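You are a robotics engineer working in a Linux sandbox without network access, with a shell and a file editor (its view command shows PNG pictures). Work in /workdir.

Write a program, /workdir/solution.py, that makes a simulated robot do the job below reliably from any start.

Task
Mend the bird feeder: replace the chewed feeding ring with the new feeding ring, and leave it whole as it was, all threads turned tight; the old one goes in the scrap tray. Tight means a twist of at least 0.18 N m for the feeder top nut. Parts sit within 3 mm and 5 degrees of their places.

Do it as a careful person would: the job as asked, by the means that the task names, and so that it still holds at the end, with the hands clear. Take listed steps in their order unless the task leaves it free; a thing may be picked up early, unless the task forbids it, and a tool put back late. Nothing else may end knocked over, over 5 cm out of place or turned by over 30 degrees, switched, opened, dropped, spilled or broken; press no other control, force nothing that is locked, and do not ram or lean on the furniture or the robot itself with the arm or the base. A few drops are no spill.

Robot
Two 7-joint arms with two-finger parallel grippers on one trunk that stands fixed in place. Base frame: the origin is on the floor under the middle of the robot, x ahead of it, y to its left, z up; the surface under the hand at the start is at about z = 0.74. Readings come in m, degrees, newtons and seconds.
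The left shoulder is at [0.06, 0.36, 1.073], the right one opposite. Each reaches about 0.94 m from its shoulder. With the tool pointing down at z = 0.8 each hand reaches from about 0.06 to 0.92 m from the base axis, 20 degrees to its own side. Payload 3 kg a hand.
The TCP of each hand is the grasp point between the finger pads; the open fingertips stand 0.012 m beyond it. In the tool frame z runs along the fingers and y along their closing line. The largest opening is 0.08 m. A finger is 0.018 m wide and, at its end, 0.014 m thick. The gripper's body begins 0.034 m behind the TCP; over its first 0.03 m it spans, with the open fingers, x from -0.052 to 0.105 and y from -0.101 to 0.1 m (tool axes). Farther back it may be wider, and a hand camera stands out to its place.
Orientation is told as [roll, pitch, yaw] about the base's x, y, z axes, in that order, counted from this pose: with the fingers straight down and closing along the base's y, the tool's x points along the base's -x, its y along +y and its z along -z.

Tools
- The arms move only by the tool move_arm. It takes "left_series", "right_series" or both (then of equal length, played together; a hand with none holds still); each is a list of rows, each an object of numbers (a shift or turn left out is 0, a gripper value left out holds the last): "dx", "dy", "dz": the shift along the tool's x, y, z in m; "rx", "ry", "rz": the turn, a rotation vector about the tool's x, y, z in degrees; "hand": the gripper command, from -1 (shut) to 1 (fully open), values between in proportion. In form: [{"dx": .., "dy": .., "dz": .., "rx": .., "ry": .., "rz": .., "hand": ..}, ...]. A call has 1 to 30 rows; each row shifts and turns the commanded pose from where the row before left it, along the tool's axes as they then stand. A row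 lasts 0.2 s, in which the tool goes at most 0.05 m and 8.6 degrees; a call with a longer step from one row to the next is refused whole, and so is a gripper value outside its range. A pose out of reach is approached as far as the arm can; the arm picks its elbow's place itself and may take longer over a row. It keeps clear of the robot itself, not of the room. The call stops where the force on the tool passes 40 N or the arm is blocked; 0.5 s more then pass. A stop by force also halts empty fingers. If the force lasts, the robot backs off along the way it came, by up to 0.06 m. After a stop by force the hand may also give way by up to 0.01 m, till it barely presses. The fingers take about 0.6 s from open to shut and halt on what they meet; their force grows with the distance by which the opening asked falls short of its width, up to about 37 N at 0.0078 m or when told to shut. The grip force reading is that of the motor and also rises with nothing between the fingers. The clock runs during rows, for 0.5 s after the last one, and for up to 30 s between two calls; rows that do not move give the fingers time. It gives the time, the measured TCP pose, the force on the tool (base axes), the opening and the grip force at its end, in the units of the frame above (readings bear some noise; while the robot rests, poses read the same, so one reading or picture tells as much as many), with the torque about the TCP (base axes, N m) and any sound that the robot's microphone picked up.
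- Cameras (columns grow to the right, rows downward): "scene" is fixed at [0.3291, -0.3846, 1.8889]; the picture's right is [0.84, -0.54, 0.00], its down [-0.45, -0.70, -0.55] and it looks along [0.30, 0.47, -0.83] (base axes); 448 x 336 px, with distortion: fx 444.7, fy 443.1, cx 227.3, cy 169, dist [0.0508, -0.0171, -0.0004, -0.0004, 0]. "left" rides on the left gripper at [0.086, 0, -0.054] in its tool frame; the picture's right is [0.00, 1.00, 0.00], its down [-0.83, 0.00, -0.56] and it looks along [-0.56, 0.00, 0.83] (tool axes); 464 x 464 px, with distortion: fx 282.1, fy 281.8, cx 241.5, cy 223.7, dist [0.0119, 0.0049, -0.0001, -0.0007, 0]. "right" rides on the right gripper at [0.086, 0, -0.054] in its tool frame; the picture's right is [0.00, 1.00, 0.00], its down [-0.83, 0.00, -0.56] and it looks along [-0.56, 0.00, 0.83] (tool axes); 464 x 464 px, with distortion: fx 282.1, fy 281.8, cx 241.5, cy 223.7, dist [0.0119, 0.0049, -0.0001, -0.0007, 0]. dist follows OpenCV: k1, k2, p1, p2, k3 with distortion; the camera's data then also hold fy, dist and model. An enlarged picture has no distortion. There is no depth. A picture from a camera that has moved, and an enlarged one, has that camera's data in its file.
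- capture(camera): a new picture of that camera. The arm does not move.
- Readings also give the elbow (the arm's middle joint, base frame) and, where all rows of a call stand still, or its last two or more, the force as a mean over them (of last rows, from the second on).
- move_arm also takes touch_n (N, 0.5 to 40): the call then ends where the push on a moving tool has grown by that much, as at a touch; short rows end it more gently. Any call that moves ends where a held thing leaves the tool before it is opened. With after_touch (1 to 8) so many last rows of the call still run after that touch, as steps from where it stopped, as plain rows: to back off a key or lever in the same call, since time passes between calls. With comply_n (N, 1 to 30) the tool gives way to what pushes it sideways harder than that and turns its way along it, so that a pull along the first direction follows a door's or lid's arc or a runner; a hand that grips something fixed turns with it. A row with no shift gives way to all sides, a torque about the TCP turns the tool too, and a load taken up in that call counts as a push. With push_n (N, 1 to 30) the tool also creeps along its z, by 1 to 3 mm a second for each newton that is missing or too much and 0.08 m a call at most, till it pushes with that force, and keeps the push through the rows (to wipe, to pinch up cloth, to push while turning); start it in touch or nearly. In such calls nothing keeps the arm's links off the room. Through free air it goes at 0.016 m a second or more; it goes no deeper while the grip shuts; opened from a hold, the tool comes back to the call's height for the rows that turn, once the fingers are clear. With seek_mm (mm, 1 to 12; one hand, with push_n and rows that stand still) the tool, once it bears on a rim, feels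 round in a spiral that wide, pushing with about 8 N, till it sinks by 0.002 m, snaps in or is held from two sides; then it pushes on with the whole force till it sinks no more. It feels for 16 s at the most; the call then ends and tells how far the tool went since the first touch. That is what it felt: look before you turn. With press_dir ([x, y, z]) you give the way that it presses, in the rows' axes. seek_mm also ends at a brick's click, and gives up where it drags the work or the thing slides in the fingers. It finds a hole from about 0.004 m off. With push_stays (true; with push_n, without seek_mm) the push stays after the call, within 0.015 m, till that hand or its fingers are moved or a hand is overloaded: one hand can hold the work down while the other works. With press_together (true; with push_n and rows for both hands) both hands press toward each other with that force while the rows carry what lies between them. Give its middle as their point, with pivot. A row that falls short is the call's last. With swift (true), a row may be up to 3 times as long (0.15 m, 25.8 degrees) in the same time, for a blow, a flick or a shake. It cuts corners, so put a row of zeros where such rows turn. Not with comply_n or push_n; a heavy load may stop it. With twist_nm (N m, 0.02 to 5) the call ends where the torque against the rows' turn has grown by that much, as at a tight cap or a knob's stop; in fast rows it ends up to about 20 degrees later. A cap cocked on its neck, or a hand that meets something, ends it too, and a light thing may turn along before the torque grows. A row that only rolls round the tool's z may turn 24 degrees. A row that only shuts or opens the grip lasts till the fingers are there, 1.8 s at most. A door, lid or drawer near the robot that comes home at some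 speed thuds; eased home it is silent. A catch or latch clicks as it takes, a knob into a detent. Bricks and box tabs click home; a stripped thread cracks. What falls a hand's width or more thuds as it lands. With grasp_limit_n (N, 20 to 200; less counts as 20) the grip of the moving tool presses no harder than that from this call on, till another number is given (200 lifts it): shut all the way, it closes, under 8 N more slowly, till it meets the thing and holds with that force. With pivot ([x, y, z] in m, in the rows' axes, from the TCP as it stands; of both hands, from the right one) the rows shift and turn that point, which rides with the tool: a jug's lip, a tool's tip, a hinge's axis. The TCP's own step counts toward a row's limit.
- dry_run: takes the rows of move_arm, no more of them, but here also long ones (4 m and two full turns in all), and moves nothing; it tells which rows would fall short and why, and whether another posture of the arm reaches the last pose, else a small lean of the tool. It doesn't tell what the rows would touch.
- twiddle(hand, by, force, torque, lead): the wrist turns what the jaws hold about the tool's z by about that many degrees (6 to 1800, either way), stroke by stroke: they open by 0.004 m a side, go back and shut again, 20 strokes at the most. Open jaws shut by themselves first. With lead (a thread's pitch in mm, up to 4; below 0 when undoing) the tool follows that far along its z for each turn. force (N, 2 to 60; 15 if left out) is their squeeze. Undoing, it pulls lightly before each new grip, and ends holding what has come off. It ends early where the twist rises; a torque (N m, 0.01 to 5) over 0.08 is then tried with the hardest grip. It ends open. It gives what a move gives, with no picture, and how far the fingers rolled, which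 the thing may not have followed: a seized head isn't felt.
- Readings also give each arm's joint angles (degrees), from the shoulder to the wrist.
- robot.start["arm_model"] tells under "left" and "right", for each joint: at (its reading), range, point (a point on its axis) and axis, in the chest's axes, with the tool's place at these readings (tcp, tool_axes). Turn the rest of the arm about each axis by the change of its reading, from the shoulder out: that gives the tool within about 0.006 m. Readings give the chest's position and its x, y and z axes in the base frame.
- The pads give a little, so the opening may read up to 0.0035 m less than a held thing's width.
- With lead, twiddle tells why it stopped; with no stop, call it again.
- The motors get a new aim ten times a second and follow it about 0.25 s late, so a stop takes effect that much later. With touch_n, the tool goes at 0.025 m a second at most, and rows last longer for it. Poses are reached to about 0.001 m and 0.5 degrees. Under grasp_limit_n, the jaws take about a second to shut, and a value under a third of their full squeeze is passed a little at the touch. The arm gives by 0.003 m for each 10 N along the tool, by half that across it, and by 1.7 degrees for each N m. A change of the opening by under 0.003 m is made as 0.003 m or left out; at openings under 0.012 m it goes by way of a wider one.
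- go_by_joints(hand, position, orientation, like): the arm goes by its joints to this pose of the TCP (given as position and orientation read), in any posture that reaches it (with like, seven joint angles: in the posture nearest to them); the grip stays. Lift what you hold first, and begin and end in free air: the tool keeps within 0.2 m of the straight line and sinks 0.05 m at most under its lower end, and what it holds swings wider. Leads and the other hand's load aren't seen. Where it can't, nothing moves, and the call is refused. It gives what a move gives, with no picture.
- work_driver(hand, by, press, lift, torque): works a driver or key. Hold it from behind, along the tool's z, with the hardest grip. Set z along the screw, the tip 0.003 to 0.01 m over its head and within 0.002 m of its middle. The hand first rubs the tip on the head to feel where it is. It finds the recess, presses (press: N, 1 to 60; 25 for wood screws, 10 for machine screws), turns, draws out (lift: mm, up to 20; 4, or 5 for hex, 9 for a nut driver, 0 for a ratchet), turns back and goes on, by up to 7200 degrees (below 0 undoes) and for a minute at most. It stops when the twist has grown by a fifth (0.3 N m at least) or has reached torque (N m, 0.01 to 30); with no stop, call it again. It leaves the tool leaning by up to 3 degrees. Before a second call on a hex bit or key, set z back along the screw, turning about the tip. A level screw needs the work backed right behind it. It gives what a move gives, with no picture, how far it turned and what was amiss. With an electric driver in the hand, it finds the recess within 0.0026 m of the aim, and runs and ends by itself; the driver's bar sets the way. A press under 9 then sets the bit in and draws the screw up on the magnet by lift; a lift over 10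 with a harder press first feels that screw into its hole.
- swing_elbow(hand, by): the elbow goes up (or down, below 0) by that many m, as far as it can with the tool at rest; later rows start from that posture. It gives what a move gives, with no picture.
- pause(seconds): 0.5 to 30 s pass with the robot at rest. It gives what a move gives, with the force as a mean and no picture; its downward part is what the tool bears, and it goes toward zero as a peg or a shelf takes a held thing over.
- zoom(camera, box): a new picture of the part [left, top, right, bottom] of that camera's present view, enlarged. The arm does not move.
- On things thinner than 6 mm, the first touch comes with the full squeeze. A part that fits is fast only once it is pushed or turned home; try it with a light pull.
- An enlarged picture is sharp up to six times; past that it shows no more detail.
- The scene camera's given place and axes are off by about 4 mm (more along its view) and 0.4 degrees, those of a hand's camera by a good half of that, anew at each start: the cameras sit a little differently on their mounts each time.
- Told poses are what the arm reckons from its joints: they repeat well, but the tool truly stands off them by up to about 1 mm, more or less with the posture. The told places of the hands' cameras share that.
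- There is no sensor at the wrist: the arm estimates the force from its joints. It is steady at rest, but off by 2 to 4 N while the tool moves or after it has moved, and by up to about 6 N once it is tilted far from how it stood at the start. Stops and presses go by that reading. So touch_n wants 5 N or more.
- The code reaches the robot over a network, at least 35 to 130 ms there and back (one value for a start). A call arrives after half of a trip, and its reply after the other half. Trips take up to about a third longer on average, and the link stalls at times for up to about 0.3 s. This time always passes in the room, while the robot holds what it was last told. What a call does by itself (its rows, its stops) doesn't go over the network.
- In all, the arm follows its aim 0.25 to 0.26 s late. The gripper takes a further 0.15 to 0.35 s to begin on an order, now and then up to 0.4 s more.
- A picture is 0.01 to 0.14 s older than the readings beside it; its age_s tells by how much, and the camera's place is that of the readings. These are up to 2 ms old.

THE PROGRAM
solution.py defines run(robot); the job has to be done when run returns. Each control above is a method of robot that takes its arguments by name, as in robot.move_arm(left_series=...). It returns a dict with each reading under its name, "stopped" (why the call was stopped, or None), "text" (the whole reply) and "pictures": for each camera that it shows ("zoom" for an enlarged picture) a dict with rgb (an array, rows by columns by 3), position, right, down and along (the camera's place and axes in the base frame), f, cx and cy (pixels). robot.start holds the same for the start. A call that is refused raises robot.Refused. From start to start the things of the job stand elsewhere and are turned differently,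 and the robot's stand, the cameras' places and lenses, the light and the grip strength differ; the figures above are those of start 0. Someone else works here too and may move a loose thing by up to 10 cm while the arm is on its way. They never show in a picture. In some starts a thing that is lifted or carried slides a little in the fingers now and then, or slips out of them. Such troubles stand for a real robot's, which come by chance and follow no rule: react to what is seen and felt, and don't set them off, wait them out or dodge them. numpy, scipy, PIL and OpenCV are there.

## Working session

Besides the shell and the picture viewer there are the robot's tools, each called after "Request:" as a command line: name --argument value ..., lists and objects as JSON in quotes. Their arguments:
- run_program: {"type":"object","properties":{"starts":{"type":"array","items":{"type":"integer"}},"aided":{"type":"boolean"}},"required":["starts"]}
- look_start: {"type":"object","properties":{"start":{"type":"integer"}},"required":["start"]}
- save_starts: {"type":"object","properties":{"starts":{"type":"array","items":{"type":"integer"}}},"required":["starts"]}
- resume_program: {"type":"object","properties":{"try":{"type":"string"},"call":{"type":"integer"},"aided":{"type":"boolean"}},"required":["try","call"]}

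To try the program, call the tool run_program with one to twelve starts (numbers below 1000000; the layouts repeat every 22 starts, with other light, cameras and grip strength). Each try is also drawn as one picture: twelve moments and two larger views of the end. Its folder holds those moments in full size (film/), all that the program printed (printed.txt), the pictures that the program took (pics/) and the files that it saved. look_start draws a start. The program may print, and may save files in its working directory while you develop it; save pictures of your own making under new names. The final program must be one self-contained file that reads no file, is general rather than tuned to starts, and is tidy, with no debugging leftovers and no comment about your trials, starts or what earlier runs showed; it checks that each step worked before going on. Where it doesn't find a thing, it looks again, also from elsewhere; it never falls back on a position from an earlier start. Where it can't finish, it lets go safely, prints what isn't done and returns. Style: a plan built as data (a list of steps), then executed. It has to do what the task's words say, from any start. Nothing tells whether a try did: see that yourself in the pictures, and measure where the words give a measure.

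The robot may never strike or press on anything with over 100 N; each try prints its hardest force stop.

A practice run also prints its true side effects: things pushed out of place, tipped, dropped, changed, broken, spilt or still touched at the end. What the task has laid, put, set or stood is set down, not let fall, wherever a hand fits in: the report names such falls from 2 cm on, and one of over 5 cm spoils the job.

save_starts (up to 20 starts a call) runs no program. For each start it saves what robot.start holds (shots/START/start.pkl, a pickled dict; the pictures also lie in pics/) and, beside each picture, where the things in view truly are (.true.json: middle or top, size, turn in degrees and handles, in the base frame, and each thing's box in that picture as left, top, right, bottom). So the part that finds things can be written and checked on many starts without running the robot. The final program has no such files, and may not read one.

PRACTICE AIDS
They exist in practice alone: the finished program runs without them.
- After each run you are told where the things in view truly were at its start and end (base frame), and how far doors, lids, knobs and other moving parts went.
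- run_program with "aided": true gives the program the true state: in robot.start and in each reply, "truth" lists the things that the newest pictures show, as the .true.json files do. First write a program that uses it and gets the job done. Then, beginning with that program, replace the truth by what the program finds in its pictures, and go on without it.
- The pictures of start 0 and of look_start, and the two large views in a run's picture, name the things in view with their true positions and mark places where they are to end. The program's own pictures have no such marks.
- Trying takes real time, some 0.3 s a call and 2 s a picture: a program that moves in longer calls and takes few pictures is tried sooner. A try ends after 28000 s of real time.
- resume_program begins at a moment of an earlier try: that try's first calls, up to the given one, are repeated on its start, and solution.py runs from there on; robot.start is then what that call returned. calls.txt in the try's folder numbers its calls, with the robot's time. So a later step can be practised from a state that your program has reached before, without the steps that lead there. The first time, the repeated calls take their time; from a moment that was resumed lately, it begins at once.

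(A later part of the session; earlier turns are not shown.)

```bash
cd /workdir; cut -c1-230 runs/019_start3/printed.txt | head -220
```

```text
[0 0s] STEP find the things cpu 0
[22 26s] found dish [0.6031 0.0833 0.7415] lean 0.0 (9, np.int64(6)) err [-1.9  1.3  1.1] tilt 0 yaw -135.0
[22 26s] found new ring [0.7936 0.3386 0.7398] lean 0.0 (6, np.int64(5)) err [-2.4  2.6 -0.2] tilt 0 yaw -100.0
[22 26s] found tray [ 0.7001 -0.2298  0.7396] lean 0.9 (5, np.int64(5)) err [ 0.3  0.2 -0.4] tilt 0 yaw -90.0 (stale)
[22 26s] STEP check the camera on the feeder cpu 11
[30 50s] calib [ 0.4116  1.6867 -1.0669] [-0.0396 -0.3409  0.3993] [0.87 0.89 0.87 0.91] [0.6035 0.081  0.7407] lean 0.0 err [-1.5 -1.   0.3] tilt 0 yaw -135.0
[30 50s] STEP unscrew the nut cpu 12
[32 55s]  seen dish [0.6034 0.081  0.7408] lean 0.4 0.86/0.94 err [-1.1 -1.   0.4] tilt 0 yaw -135.0
[34 57s]  seen nut [0.6046 0.0811 0.8906] lean 0.1 0.75/0.91 err [-0.4 -0.8  0.6] tilt 0 yaw -135.0
[36 60s]   mv l [0.605  0.081  0.9042] yaw 0 d [-0.   0.7 -0.8] F [0.3 0.4 2. ] T [ 0.   -0.07  0.05] w 0.08 {'touch_n': 9} 
[39 64s]  seen roof [0.6042 0.0807 0.8465] lean 0.1 0.78/0.90 err [-0.7 -1.4  0.5] tilt 0 yaw -135.0
[39 64s]  seen nut [0.6048 0.08   0.8912] lean 0.1 0.79/0.81 0.80/0.80 0.76/0.83 err [-0.2 -2.   1.2] tilt 0 yaw -135.0
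[39 64s]  gap 1.21
[58 104s]  seen roof [0.6051 0.0802 0.8468] lean 0.1 0.85/0.80 err [ 0.2 -0.8  0.8] tilt 0 yaw -134.0
[58 104s]  seen nut [0.6058 0.0792 0.8949] lean 0.2 0.72/0.82 0.73/0.81 0.66/0.85 err [ 0.8 -1.7  1.9] tilt 0 yaw 131.0
[58 104s]  gap 4.71
[74 136s]   mv l [0.6056 0.0799 0.9122] yaw 91 d [ -0.2   0.7 -12.1] F [-4.1  1.7  0.7] T [ 0.15 -0.06  0.07] w 0.0267 {'touch_n': 6} stopped in row 3 (left hand): the force on the tool changed by as much as was asked; the command
[78 142s]  seen roof [0.6056 0.0795 0.8469] lean 0.1 0.83/0.82 err [-0.4 -1.6  0.9] tilt 0 yaw -134.0
[78 142s]  seen nut [0.6057 0.0798 0.8977] lean 0.0 0.81/0.87 0.82/0.87 0.81/0.86 err [-0.3 -1.2  0.7] tilt 0 yaw 38.0
[78 142s]  gap 7.32
[82 151s]   mv l [0.6061 0.0798 0.9252] yaw 90 d [ 0.4 -0.   0.4] F [-0.3 -0.1  0. ] T [ 0.06  0.02 -0.22] w 0.0267 {'touch_n': 6} 
[84 152s]  held nut off [-0.  -0.4  0. ] tilt 0.6 0.68/0.58 0.62/0.58 err [-0.7 -1.1  1.1] tilt 1 yaw 8.0
[84 152s] STEP put the nut aside cpu 14
[84 152s]  spot nut [ 0.48   -0.01    0.7407]
[86 157s]  held nut off [ 0.1 -0.3  0.1] tilt 0.8 0.66/0.77 err [-0.9 -0.3  0.9] tilt 0 yaw -81.0
[87 159s]   mv l [ 0.4803 -0.0102  0.7632] yaw -0 d [ 1.4 -0.8  0.7] F [-0.4  0.7  0.8] T [ 0.02 -0.03  0.12] w 0.0267 {'touch_n': 8} 
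[88 161s]   mv l [ 0.4801 -0.0103  0.7549] yaw -0 d [ 1.2 -0.9  5. ] F [ 0.5 -0.1  1.4] T [ 0.1  -0.07  0.13] w 0.0267 {'touch_n': 6} stopped in row 7 (left hand): the force on the tool changed by as much as was asked; the command
[88 161s]  lowered nut [ 0.3 -0.5  0.3]
[92 164s]  seen nut [ 0.481  -0.0102  0.7407] lean 0.6 0.71/1.00 err [ 0.  -0.1  0.7] tilt 0 yaw -82.0
[92 164s] STEP take the roof off cpu 14
[94 167s]  seen dish [0.6049 0.0801 0.7405] lean 0.4 0.85/0.99 err [-0.5 -0.9  0.1] tilt 0 yaw -134.0
[96 168s]  seen roof [0.6059 0.0796 0.8468] lean 0.3 0.88/1.00 err [-0.  -1.4  0.8] tilt 0 yaw -134.0
[98 172s]   mv l [0.6055 0.0799 0.883 ] yaw 0 d [ 0.3  0.8 -0.1] F [-0.2 -0.8  2.3] T [ 0.03 -0.01  0.12] w 0.0797 {'touch_n': 9} 
[100 175s]   mv l [0.6052 0.0793 0.8948] yaw 0 d [-0.   0.2 -0.3] F [-0.7  0.3 -0.6] T [-0.05 -0.03 -0.3 ] w 0.0239 {'touch_n': 6} 
[102 177s]  held roof off [ 0.6 -0.  -0. ] tilt 0.0 0.79/0.95 err [-0.2 -1.1  1. ] tilt 0 yaw -134.0
[102 177s]  spot roof [0.54   0.29   0.7407]
[104 180s]  held roof off [0.5 0.1 0.4] tilt 0.2 0.88/1.00 err [ 0.5 -0.4  1.4] tilt 0 yaw -134.0
[105 182s]   mv l [0.5392 0.2903 0.7857] yaw 0 d [0.4 1.  0.2] F [-0.3 -0.6 -0.4] T [ 0.08 -0.18  0.11] w 0.0242 {'touch_n': 8} 
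[106 184s]   mv l [0.5402 0.2906 0.7774] yaw 0 d [1.4 1.3 4.9] F [-0.1  0.2  0.8] T [-0.17  0.09  0.15] w 0.0239 {'touch_n': 6} stopped in row 7 (left hand): the force on the tool changed by as much as was asked; the commanded pos
[106 184s]  lowered roof [0.9 0.7 0.6]
[110 189s]  seen roof [0.5398 0.2903 0.741 ] lean 0.4 0.91/0.97 err [-0.1 -0.6  1. ] tilt 0 yaw -135.0
[110 189s] STEP take the collar off cpu 16
[111 192s]   mv l [0.6027 0.0779 0.9695] yaw -0 d [-2.2 -2.2 -1.2] F [ 1.  -0.8  1.1] T [-0.21  0.11 -0.07] w 0.08  
[112 192s]  seen dish [0.6054 0.0802 0.7412] lean 0.2 0.78/0.99 err [-0.4 -0.8  0.8] tilt 0 yaw -134.0
[114 193s]  seen collar [0.6058 0.0804 0.8509] lean 0.2 0.97/1.00 err [-0.2 -0.6  0.9] tilt 0 yaw -134.0
[116 197s]   mv l [0.6062 0.0801 0.8699] yaw -0 d [ 0.5  0.2 -0.2] F [ 0.  -1.2  0.3] T [ 0.05 -0.18 -0.01] w 0.08 {'touch_n': 9} 
[118 200s]   mv l [0.6059 0.0802 0.882 ] yaw -0 d [ 0.2  0.3 -0.1] F [-0.2 -0.5 -0.3] T [ 0.21  0.   -0.08] w 0.0521 {'touch_n': 6} 
[120 202s]  held collar off [0.2 0.1 0.6] tilt 0.2 0.91/0.96 err [-0.  -0.6  0.6] tilt 0 yaw -133.0
[120 202s]  spot collar [0.48   0.15   0.7407]
[122 205s]  held collar off [0.1 0.2 1. ] tilt 0.2 0.91/0.92 err [-0.2  0.1  1.3] tilt 0 yaw -133.0
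[123 207s]   mv l [0.4805 0.15   0.7679] yaw 0 d [ 0.5  1.1 -0.2] F [ 0.2 -0.2  1. ] T [ 0.12 -0.04  0.17] w 0.0521 {'touch_n': 8} 
[124 209s]   mv l [0.4811 0.1491 0.7594] yaw 0 d [1.1 0.2 4. ] F [-0.1  0.3  2.7] T [ 0.08  0.04 -0.01] w 0.0521 {'touch_n': 6} stopped in row 7 (left hand): the force on the tool changed by as much as was asked; the commanded pos
[124 209s]  lowered collar [ 1.2 -0.8  0.2]
[128 213s]  seen collar [0.4807 0.1498 0.7411] lean 0.3 0.95/0.94 err [-0.2 -0.1  1.1] tilt 0 yaw -133.0
[128 213s] STEP get the new ring ready cpu 17
[128 213s] STEP take the tube off cpu 17
[130 219s]  seen dish [0.6065 0.0804 0.7413] lean 0.3 0.81/0.75 err [ 0.3 -1.   0.9] tilt 0 yaw -134.0
[132 220s]  seen tube [0.606  0.0796 0.777 ] lean 0.2 0.92/1.00 err [-1.1 -0.4  1. ] tilt 0 yaw -139.0
[134 224s]   mv l [0.6044 0.0832 0.8398] yaw 110 d [-0.8  0.2 -0.7] F [-0.3  1.6  3.8] T [0.24 0.11 0.09] w 0.08 {'touch_n': 9} 
[136 227s]   mv l [0.6051 0.0832 0.8518] yaw 110 d [-0.1  0.2 -0.7] F [-0.2  2.   2.4] T [ 0.06  0.   -0.02] w 0.0477 {'touch_n': 6} 
[138 230s]  held tube off [ 0.5 -0.  -0.4] tilt 0.0 0.86/1.00 err [-0.6 -0.9  0.8] tilt 0 yaw -139.0
[138 230s]  spot tube [ 0.52   -0.11    0.7407]
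[140 234s]  held tube off [ 0.5 -0.1 -0.1] tilt 0.1 0.88/1.00 err [-1.3 -0.3  0.8] tilt 0 yaw -139.0
[141 236s]   mv l [ 0.519  -0.1073  0.812 ] yaw 110 d [-0.3  0.4 -1. ] F [-0.1  1.8  3.6] T [0.14 0.07 0.05] w 0.0477 {'touch_n': 8} 
[142 238s]   mv l [ 0.5193 -0.1075  0.8038] yaw 110 d [-0.   0.2  3. ] F [-0.1  1.8  3.8] T [ 0.14 -0.04  0.19] w 0.0477 {'touch_n': 6} stopped in row 8 (left hand): the force on the tool changed by as much as was asked; the comma
[142 238s]  lowered tube [ 0.1 -0.6  0. ]
[146 242s]  seen tube [ 0.5202 -0.1109  0.7403] lean 0.3 0.80/1.00 err [-0.9 -0.8  0.3] tilt 0 yaw -138.0
[146 242s] STEP take the chewed ring off cpu 18
[148 244s]  seen dish [0.6063 0.0801 0.7415] lean 0.2 0.81/0.85 err [ 0.1 -1.   1.1] tilt 0 yaw -134.0
[150 246s]  seen old ring [0.6058 0.0802 0.7485] lean 0.1 0.86/0.75 err [-1.3 -0.8  0.5] tilt 0 yaw -134.0
[152 250s]   mv l [0.6047 0.0828 0.7851] yaw 110 d [ 0.1 -0.5 -0.1] F [-0.9  1.3  3.3] T [0.22 0.13 0.16] w 0.0797 {'touch_n': 9} 
[154 253s]   mv l [0.6041 0.0833 0.797 ] yaw 110 d [-0.5 -0.  -0.2] F [0.2 1.4 2.3] T [ 0.07  0.11 -0.26] w 0.0549 {'touch_n': 6} 
[156 257s]  held old ring off [ 1.  -0.7 -0.2] tilt 0.9 0.74/0.91 0.74/0.91 err [-1.1 -0.5  0.3] tilt 0 yaw -134.0
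[156 257s]  spot old ring [0.46   0.05   0.7407]
[158 261s]  held old ring off [ 0.6 -0.3  0. ] tilt 0.9 0.71/0.84 0.71/0.84 err [-0.6 -0.5  0.8] tilt 1 yaw -124.0
[159 263s]   mv l [0.4584 0.0533 0.7842] yaw 120 d [ 0.3  0.4 -0.5] F [1.2 0.9 3.8] T [0.44 0.03 0.01] w 0.0549 {'touch_n': 8} 
[160 265s]   mv l [0.4584 0.0529 0.7769] yaw 120 d [0.3 0.  3.7] F [0.5 1.2 4.8] T [0.29 0.37 0.13] w 0.0549 {'touch_n': 6} stopped in row 6 (left hand): the force on the tool changed by as much as was asked; the commanded pose no
[160 265s]  lowered old ring [-0.2 -0.   0.3]
[164 269s]  seen old ring [0.4602 0.0497 0.7404] lean 0.4 0.78/0.85 err [-0.9 -0.2  0.4] tilt 0 yaw -124.0
[164 269s] STEP put the chewed ring in the scrap tray cpu 21
[167 280s]  seen old ring [0.46   0.0507 0.7429] lean 0.2 0.75/0.82 err [-1.   0.8  2.9] tilt 0 yaw -124.0
[169 283s]   mv r [0.4603 0.0501 0.7683] yaw -30 d [ 0.3 -0.2  0.4] F [0.4 0.7 0.9] T [-0.02  0.14  0.13] w 0.08 {'touch_n': 9} 
[171 286s]   mv r [0.4601 0.0501 0.78  ] yaw -30 d [ 0.1 -0.2  0.1] F [ 0.9  1.2 -0.9] T [-0.12  0.21  0.09] w 0.0555 {'touch_n': 6} 
[172 286s]  held old ring off [-1.  -0.3  0.7] tilt 0.6 0.69/0.76 0.69/0.76 err [-0.7  0.4  2.7] tilt 1 yaw -123.0
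[174 291s]  seen tray [ 0.6979 -0.2287  0.7406] lean 0.3 0.95/1.00 err [-2.   1.3  0.6] tilt 0 yaw -90.0
[176 292s]  held old ring off [-0.7 -0.4  0.5] tilt 0.8 0.68/0.76 err [-0.6 -0.4  2.5] tilt 0 yaw -93.0
[177 295s]   mv r [ 0.6985 -0.229   0.7787] yaw 0 d [0.2 0.  0.5] F [-0.4  0.6 -0.1] T [-0.04 -0.06 -0.03] w 0.0555 {'touch_n': 8} 
[178 297s]   mv r [ 0.6986 -0.2294  0.7722] yaw 0 d [ 0.3 -0.4 10.5] F [ 1.3 -0.1  1.1] T [-0.01  0.26 -0.03] w 0.0555 {'touch_n': 6} stopped in row 7 (right hand): the force on the tool changed by as much as was asked; the comman
[178 297s]  lowered old ring [ 0.1 -0.8  2. ]
[179 297s]  held old ring off [-0.8  0.2  0.5] tilt 0.7 0.67/0.66 err [-1.1  0.1  2.7] tilt 0 yaw -92.0
[183 301s]  seen old ring [ 0.6983 -0.2291  0.7463] lean 0.3 0.81/0.78 err [-0.8 -0.1  2.3] tilt 0 yaw -92.0
[184 305s] STEP put the new ring on cpu 22
[186 311s]  seen new ring [0.7958 0.3345 0.7397] lean 0.4 0.89/0.82 err [-0.3 -1.4 -0.3] tilt 0 yaw -100.0
[188 315s]   mv l [0.7946 0.3382 0.7755] yaw 110 d [ 1.  -0.8  0.4] F [0.2 2.3 2. ] T [0.03 0.23 0.06] w 0.08 {'touch_n': 9} 
[190 318s]   mv l [0.7945 0.3382 0.7879] yaw 110 d [ 0.9 -0.8  0.8] F [0.7 1.5 1.6] T [ 0.14  0.12 -0.15] w 0.0546 {'touch_n': 6} 
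[191 318s]  held new ring off [ 0.6 -0.2  0.3] tilt 0.4 0.81/0.68 err [-0.3 -0.5  0.2] tilt 0 yaw -100.0
[193 322s]  held new ring off [ 0.5 -0.5  0.1] tilt 0.8 0.76/0.92 err [-0.3 -0.3  0.8] tilt 0 yaw -100.0
[194 322s]  seen tip [0.6059 0.0799 0.9007] lean 0.0 0.73/1.00 err [-0.1 -1.1  1.1] tilt 0 yaw -134.0
[196 330s]   mv l [0.6041 0.0814 0.8156] yaw 110 d [-0.4 -1.2  2.7] F [0.6 1.5 3.6] T [0.1  0.04 0.13] w 0.0546 {'touch_n': 9} 
[197 332s]   mv l [0.6044 0.0819 0.8051] yaw 110 d [-0.1 -0.6  2.2] F [0.4 2.2 2.6] T [ 0.22 -0.08  0.24] w 0.0546 {'touch_n': 9} 
[201 337s]   mv l [0.605  0.0833 0.7936] yaw 110 d [-0.3 -0.6  0.3] F [0.5 2.2 4.1] T [0.15 0.2  0.05] w 0.0546 {'touch_n': 9} 
[202 339s]   mv l [0.6047 0.0834 0.7847] yaw 110 d [-0.6 -0.5  3.7] F [-0.4  3.   4.2] T [0.15 0.08 0.22] w 0.0546 {'touch_n': 7} stopped in row 8 (left hand): the force on the tool changed by as much as was asked; the commanded p
[202 339s]  lowered new ring [ 0.   0.6 -0.7]
[206 343s]  seen new ring [0.606  0.0797 0.7484] lean 0.4 0.87/0.92 err [-1.1 -1.2  0.4] tilt 0 yaw -100.0
[206 343s]  seated new ring [ 0.1 -0.2 -1.1] 0.0
[206 343s] STEP put the tube on cpu 23
[208 346s]  seen tube [ 0.5201 -0.111   0.7404] lean 0.3 0.80/1.00 err [-1.  -1.   0.4] tilt 0 yaw -138.0
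[210 350s]   mv l [ 0.5187 -0.1079  0.8041] yaw 110 d [-0.2 -0.   0.1] F [1.1 2.  2.8] T [0.26 0.01 0.03] w 0.0794 {'touch_n': 9} 
[212 353s]   mv l [ 0.5193 -0.1082  0.8159] yaw 110 d [ 0.4 -0.3 -0.1] F [-0.2  2.6  1.9] T [-0.05 -0.08 -0.11] w 0.0477 {'touch_n': 6} 
[213 353s]  held tube off [ 0.4 -0.2 -0.3] tilt 0.4 0.88/1.00 err [-0.6 -0.6  0.6] tilt 0 yaw -138.0
[215 356s]  held tube off [ 0.5 -0.3 -0.4] tilt 0.4 0.92/1.00 err [-0.8 -0.5  0.1] tilt 0 yaw -138.0
[216 356s]  seen tip [0.6061 0.0798 0.9007] lean 0.0 0.75/1.00 err [ 0.1 -1.2  1.1] tilt 0 yaw -134.0
[216 356s]  seen new ring [0.6069 0.0797 0.749 ] lean 0.0 0.91/0.83 err [-0.1 -1.3  1. ] tilt 0 yaw -100.0
[218 364s]   mv l [0.6061 0.0823 0.8619] yaw 110 d [0.3 0.5 1.6] F [0.3 2.  3.2] T [0.42 0.13 0.22] w 0.0477 {'touch_n': 9} 
[220 366s]   mv l [0.6057 0.0821 0.8492] yaw 110 d [-0.2  0.3  0.9] F [0.4 2.  4.1] T [ 0.28  0.24 -0.06] w 0.0477 {'touch_n': 9} 
[221 367s]   mv l [0.6064 0.0818 0.8476] yaw 110 d [ 0.5  0.  11.6] F [-0.2  2.   3.1] T [0.01 0.06 0.24] w 0.0477 {'touch_n': 7} stopped in row 4 (left hand): the force on the tool changed by as much as was asked; the commanded p
[221 367s]  lowered tube [ 0.7 -0.4  6.7]
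[222 367s]  held tube off [ 0.5 -0.  -0.3] tilt 0.5 0.94/1.00 err [-0.8 -0.6  0.3] tilt 0 yaw -138.0
[226 372s]  held tube off [ 0.4 -0.1 -0.3] tilt 0.5 0.92/1.00 err [-1.  -0.7  0.5] tilt 0 yaw -138.0
[227 372s]  seen tip [0.6059 0.0799 0.9007] lean 0.0 0.72/1.00 err [-0.1 -1.1  1.1] tilt 0 yaw -134.0
[227 372s]  seen new ring [0.6068 0.0798 0.7491] lean 0.0 0.92/0.87 err [-0.2 -1.2  1.1] tilt 0 yaw -100.0
[229 380s]   mv l [0.6053 0.0815 0.8583] yaw 110 d [-1.4 -0.1 -1.5] F [1.  2.  3.9] T [0.2  0.23 0.07] w 0.0477 {'touch_n': 9} 
[235 388s]   mv l [0.6062 0.082  0.8482] yaw 110 d [0.  0.  0.1] F [0.6 1.7 2.6] T [0.21 0.18 0.07] w 0.0477 {'touch_n': 9} 
[236 390s]   mv l [0.6068 0.082  0.8477] yaw 110 d [ 0.6  0.  11. ] F [0.2 1.2 3.7] T [0.1  0.02 0.21] w 0.0477 {'touch_n': 7} stopped in row 4 (left hand): the force on the tool changed by as much as was asked; the commanded pose
[236 390s]  lowered tube [ 1.  -0.1  6.9]
[237 390s]  held tube off [ 0.5 -0.3 -0.2] tilt 0.5 0.92/1.00 err [-1.2 -0.3  0.5] tilt 0 yaw -137.0
[241 395s]   mv l [0.6074 0.0821 0.849 ] yaw 110 d [-0.7 -0.2 -0.2] F [0.4 1.2 3.2] T [0.35 0.22 0.12] w 0.0477 {'touch_n': 9} 
[242 396s]   mv l [0.6076 0.0822 0.8477] yaw 110 d [-0.5 -0.1 10.9] F [-0.4  1.6  3.6] T [0.12 0.12 0.3 ] w 0.0477 {'touch_n': 7} stopped in row 4 (left hand): the force on the tool changed by as much as was asked; the commanded p
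[242 396s]  lowered tube [0.1 0.3 7. ]
[243 396s]  held tube off [ 0.4 -0.1 -0.1] tilt 0.6 0.95/1.00 err [-0.8 -1.1  0.6] tilt 1 yaw -138.0
[250 406s]   mv l [0.6052 0.0828 0.8487] yaw 110 d [-0.4 -0.5 -0.1] F [0.  3.2 1.5] T [0.15 0.15 0.13] w 0.0477 {'touch_n': 9} 
[251 408s]   mv l [0.605  0.0832 0.8395] yaw 110 d [-0.6 -0.1  2.8] F [0.7 0.9 4. ] T [0.37 0.19 0.15] w 0.0477 {'touch_n': 7} stopped in row 8 (left hand): the force on the tool changed by as much as was asked; the commanded pose
[251 408s]  lowered tube [ 0.2  0.2 -1.1]
[255 412s]  seen tube [0.6063 0.0811 0.7768] lean 0.2 0.90/1.00 err [-0.8 -0.9  0.8] tilt 0 yaw -137.0
[255 412s]  seated tube [ 0.4  1.3 -0.7] 0.0
[255 412s] STEP put the collar on cpu 24
[257 418s]  seen collar [0.4803 0.1501 0.741 ] lean 0.3 0.95/0.96 err [-0.6  0.1  1. ] tilt 0 yaw -133.0
[259 421s]   mv l [0.4808 0.1497 0.7608] yaw 0 d [ 0.5 -0.  -0.3] F [-0.7 -0.4  1.8] T [ 0.   -0.18  0.02] w 0.0797 {'touch_n': 9} 
[261 425s]   mv l [0.4811 0.1503 0.773 ] yaw 0 d [ 0.8  0.6 -0.1] F [ 0.2 -0.1 -1.7] T [ 0.01  0.01 -0.21] w 0.0521 {'touch_n': 6} 
[262 425s]  held collar off [-0.1 -0.1 -0.6] tilt 0.3 0.89/0.95 err [ 0.  -0.8  0.9] tilt 0 yaw -133.0
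[264 428s]  held collar off [ 0.5  0.  -0.9] tilt 0.3 0.91/0.95 err [ 0.1 -0.5 -0.1] tilt 0 yaw -133.0
[265 428s]  seen tip [0.6063 0.0805 0.9007] lean 0.0 0.77/1.00 err [ 0.3 -0.5  1.1] tilt 0 yaw -134.0
[267 432s]   mv l [0.6059 0.081  0.9342] yaw -0 d [0.5 0.9 0.2] F [-0.4  0.3  0.7] T [ 0.01 -0.13  0.01] w 0.0521 {'touch_n': 9} 
[272 440s]   mv l [0.6059 0.0803 0.8795] yaw -0 d [ 0.6 -0.1  0.1] F [0.  0.4 1.3] T [0.07 0.03 0.02] w 0.0521 {'touch_n': 9} 
[273 442s]   mv l [0.606  0.0802 0.8704] yaw 0 d [ 0.7 -0.2  2.7] F [-1.   0.5  7.3] T [0.32 0.02 0.14] w 0.0521 {'touch_n': 7} 
[273 442s]  lowered collar [ 0.3 -0.3 -1.5]
[277 446s]  seen collar [0.6059 0.0804 0.8508] lean 0.2 0.93/1.00 err [-0.1 -0.6  0.8] tilt 0 yaw -133.0
[277 446s]  seated collar [-0.4 -0.1 -0.7] 0.0
[277 446s] STEP put the roof on cpu 25
[279 449s]  seen roof [0.5397 0.2904 0.7412] lean 0.4 0.90/0.97 err [-0.2 -0.6  1.2] tilt 0 yaw -135.0
[281 452s]   mv l [0.5387 0.2902 0.7777] yaw 0 d [-0.1 -0.6 -1.1] F [ 0.4 -0.5  1.4] T [0.09 0.01 0.06] w 0.08 {'touch_n': 9} 
[283 456s]   mv l [0.5385 0.2905 0.7899] yaw 0 d [-0.3 -0.3 -0.9] F [ 0.5  0.2 -0.2] T [-0.06  0.12 -0.22] w 0.0239 {'touch_n': 6} 
[284 456s]  held roof off [ 1.4  0.1 -0.2] tilt 0.1 0.88/1.00 err [-0.1 -0.4  1.2] tilt 0 yaw -135.0
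[286 460s]  held roof off [ 1.4  0.3 -0.5] tilt 0.1 0.81/0.91 err [-0.1 -0.5  0.2] tilt 0 yaw -135.0
[287 460s]  seen tip [0.6061 0.0808 0.9007] lean 0.0 0.83/1.00 err [ 0.1 -0.2  1.1] tilt 0 yaw -134.0
[289 463s]   mv l [0.605  0.0806 0.9506] yaw 0 d [ 1.1  0.1 -0.3] F [ 0.8 -0.8  0.5] T [ 0.27  0.13 -0.05] w 0.0239 {'touch_n': 9} 
[293 470s]   mv l [0.605  0.0803 0.8926] yaw 0 d [ 1.  -0.1  0.1] F [ 0.8  0.2 -0.2] T [-0.19  0.04  0.06] w 0.0239 {'touch_n': 9} 
[294 472s]   mv l [0.6049 0.0804 0.8836] yaw 0 d [ 0.9 -0.   3.2] F [ 0.4 -0.5  2.3] T [ 0.   -0.06  0.09] w 0.0239 {'touch_n': 7} stopped in row 8 (left hand): the force on the tool changed by as much as was asked; the commanded 
[294 472s]  lowered roof [ 0.2 -0.1 -0.9]
[298 477s]  seen roof [0.6059 0.0805 0.8467] lean 0.4 0.89/1.00 err [ 0.1 -0.5  0.7] tilt 0 yaw -135.0
[298 477s]  seated roof [-0.2 -0.3 -0.8] 0.0
[298 477s] STEP screw the nut on tight cpu 26
[300 480s]  seen nut [ 0.4809 -0.0101  0.7409] lean 0.6 0.70/1.00 err [-0.  -0.   0.9] tilt 0 yaw -82.0
[302 483s]   mv l [ 0.4804 -0.0103  0.7543] yaw 0 d [ 0.1 -0.1 -0.6] F [-0.4  0.8  1.8] T [-0.01  0.07  0.41] w 0.08 {'touch_n': 9} 
[304 486s]   mv l [ 0.4802 -0.0103  0.7664] yaw 0 d [-0.1 -0.1 -0.5] F [0.1 0.7 0.8] T [-0.07 -0.01  0.  ] w 0.0267 {'touch_n': 6} 
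[305 486s]  held nut off [-0.4 -0.2  0.9] tilt 0.7 0.57/0.77 0.51/0.74 0.39/0.80 err [-1.  -0.4  1.3] tilt 0 yaw -82.0
[307 489s]  held nut off [-0.   0.   0.6] tilt 0.8 0.59/0.78 0.58/0.81 err [-0.7 -1.2  1.1] tilt 1 yaw -82.0
[308 489s]  seen tip [0.606  0.0807 0.9007] lean 0.0 0.79/1.00 err [-0.  -0.3  1.1] tilt 0 yaw -134.0
[310 493s]   mv l [0.6057 0.0802 0.9272] yaw -0 d [-0.3 -0.5 -0.4] F [ 0.4 -0.4 -0.3] T [0.04 0.03 0.21] w 0.0267 {'touch_n': 9} 
[313 497s]   mv l [0.6057 0.0801 0.9119] yaw -0 d [ 0.1 -0.9  3.2] F [-0.6  0.1  1.6] T [-0.04 -0.11  0.36] w 0.0267 {'touch_n': 7} stopped in row 7 (left hand): the force on the tool changed by as much as was asked; the commanded
[313 497s]  lowered nut [-0.2 -0.5  0.1]
[314 502s]   mv l [0.6054 0.0805 0.9108] yaw -240 d [-0.3  0.4 -0.3] F [0.  0.  4.2] T [0.01 0.09 0.02] w 0.026 {'push_n': 5} 
[317 507s]  seen roof [0.606 0.08  0.847] lean 0.1 0.82/0.82 err [ 0.  -1.1  1. ] tilt 0 yaw -135.0
[317 507s]  seen nut [0.606  0.0792 0.898 ] lean 0.3 0.80/0.75 0.78/0.76 0.76/0.76 err [ 0.  -1.7  2. ] tilt 0 yaw 46.0
[317 507s]  gap 7.62
[320 515s]   mv l [0.6062 0.0795 0.9093] yaw -240 d [ 0.2  0.3 -1.6] F [-2.2  2.6  7.8] T [-0.04  0.12 -0.1 ] w 0.027 {'push_n': 5} 
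[322 520s]   mv l [0.6059 0.0792 0.9068] yaw 90 d [-0.1 -0.  -4.1] F [0.4 0.9 1.3] T [0.04 0.08 0.06] w 0.0418  
[325 527s]   mv l [0.6062 0.0793 0.9095] yaw -240 d [ 0.2  0.1 -0.2] F [-1.2  0.6  2.7] T [-0.01  0.19 -0.08] w 0.0257 {'push_n': 5} 
[330 539s]   mv l [0.6061 0.0795 0.908 ] yaw -240 d [ 0.1  0.3 -0.6] F [-1.5  0.5  4.1] T [0.31 0.23 0.03] w 0.0257 {'push_n': 5} 
[332 544s]   mv l [0.6063 0.0799 0.9056] yaw 90 d [ 0.3  0.7 -3. ] F [-0.7  1.1  1. ] T [ 0.04 -0.17  0.07] w 0.0415  
[333 544s]  seen roof [0.6061 0.0798 0.8468] lean 0.1 0.88/0.78 err [-0.9 -1.2  0.8] tilt 0 yaw -135.0
[333 544s]  seen nut [0.6061 0.0796 0.8941] lean 0.1 0.85/0.76 0.84/0.76 err [-0.8 -1.4  1.1] tilt 0 yaw 139.0
[333 544s]  gap 3.89
[336 552s]   mv l [0.6064 0.0796 0.9066] yaw -240 d [ 0.3  0.  -0.4] F [-1.6  0.8  4.5] T [ 0.21  0.05 -0.07] w 0.027 {'push_n': 5} 
[339 557s]  seen roof [0.6062 0.0798 0.847 ] lean 0.1 0.88/0.78 err [-0.7 -1.2  1. ] tilt 0 yaw -135.0
[339 557s]  seen nut [0.6064 0.0798 0.8929] lean 0.1 0.77/0.76 0.78/0.76 0.76/0.76 err [-0.6 -1.3  0.9] tilt 0 yaw 169.0
[339 557s]  gap 2.47
[342 565s]   mv l [0.6064 0.0794 0.9054] yaw -240 d [ 0.  -0.4 -0.3] F [-2.5 -0.2  3.8] T [0.06 0.   0.08] w 0.0264 {'push_n': 5} 
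[345 570s]  seen roof [0.6065 0.0798 0.8468] lean 0.1 0.83/0.78 err [-0.5 -1.2  0.8] tilt 0 yaw -135.0
[345 570s]  seen nut [0.6066 0.0795 0.8917] lean 0.1 0.77/0.77 0.74/0.77 0.78/0.77 err [-0.4 -1.5  0.7] tilt 0 yaw -161.0
[345 570s]  gap 1.46
[348 577s]   mv l [0.6063 0.08   0.9045] yaw -186 d [-0.3  0.5 -0.2] F [-3.1  1.1  4.6] T [ 0.07 -0.05  0.26] w 0.0257 {'push_n': 5} 
[349 578s]   mv l [0.6067 0.0798 0.9041] yaw -205 d [ 0.1  0.3 -0.6] F [-4.9  2.4 12.6] T [0.22 0.14 0.19] w 0.0254 {'push_n': 13, 'twist_nm': 0.25} 
[351 584s]   mv l [0.6063 0.0802 0.8978] yaw 90 d [-0.3  0.7 -6.9] F [ 0.1  0.  -0.2] T [ 0.07 -0.13  0.  ] w 0.0422  
[352 584s]  seen roof [0.6062 0.0799 0.8467] lean 0.1 0.79/0.80 err [-0.7 -1.1  0.7] tilt 0 yaw -135.0
[352 584s]  seen nut [0.6064 0.079  0.891 ] lean 0.1 0.74/0.73 0.72/0.74 err [-0.6 -1.9  1. ] tilt 0 yaw -92.0
[352 584s]  gap 0.96
[355 589s]   mv l [0.6069 0.0784 0.9037] yaw -42 d [ 0.5 -0.6 -0.9] F [-2.9 -0.5  5.1] T [ 0.   -0.06  0.42] w 0.0254 {'push_n': 5} 
[356 590s]   mv l [0.6073 0.0782 0.9037] yaw -43 d [ 0.9 -0.8 -0.4] F [-0.1  0.  -0.6] T [ 0.1  -0.16 -0.15] w 0.0257 {'push_n': 13, 'twist_nm': 0.25} stopped in row 2 (left hand): the torque grew by the amount asked; the commande
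[357 591s]   mv l [0.608  0.0776 0.9037] yaw -48 d [ 0.7 -0.6  0. ] F [-5.8  1.4 14.8] T [-0.23  0.28  0.33] w 0.026 {'push_n': 13} 
[358 592s]   mv l [0.6088 0.077  0.9037] yaw -52 d [ 1.5 -1.2  0. ] F [ 0.   0.8 12.3] T [-0.28  0.27  0.35] w 0.0267 {'push_n': 13} 
[359 593s]   mv l [0.6092 0.0766 0.9037] yaw -58 d [ 1.9 -1.6  0.1] F [-1.3 -1.2 14.1] T [-0.22  0.2   0.29] w 0.027 {'push_n': 13} 
[360 594s]   mv l [0.6097 0.0759 0.9036] yaw -63 d [ 0.5 -0.7 -0.1] F [-1.  -2.  13.7] T [-0.17  0.11  0.49] w 0.027 {'push_n': 13} 
[360 594s] twists [np.float64(-0.175), np.float64(0.305), np.float64(0.32499999999999996), np.float64(0.26499999999999996), np.float64(0.46499999999999997)]
[362 595s]  seen roof [0.6103 0.076  0.8469] lean 0.2 0.84/1.00 err [-0.6 -1.   0.9] tilt 0 yaw 176.0
[362 595s]  seen nut [0.6102 0.076  0.8911] lean 0.1 0.62/0.80 0.61/0.78 0.61/0.77 err [ 0.2 -1.   1.1] tilt 0 yaw -152.0
[362 595s]  gap 0.76
[363 597s]   mv l [0.608  0.0778 0.9662] yaw -63 d [-1.2  1.2 -7.5] F [0.3 0.2 0.8] T [-0.02 -0.1  -0.24] w 0.0418  
[363 597s] STEP check the feeder cpu 30
[365 600s]  seen dish [0.6095 0.0751 0.7409] lean 0.3 0.83/0.94 err [-0.1 -1.7  0.5] tilt 0 yaw 177.0
[365 600s]  seated roof [-0.2 -0.3 -0.6] 0.0
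[365 600s]  seated nut [-0.3 -0.3 -0.4] 0.0
The feeder is mended and the chewed ring is in the scrap tray.
```

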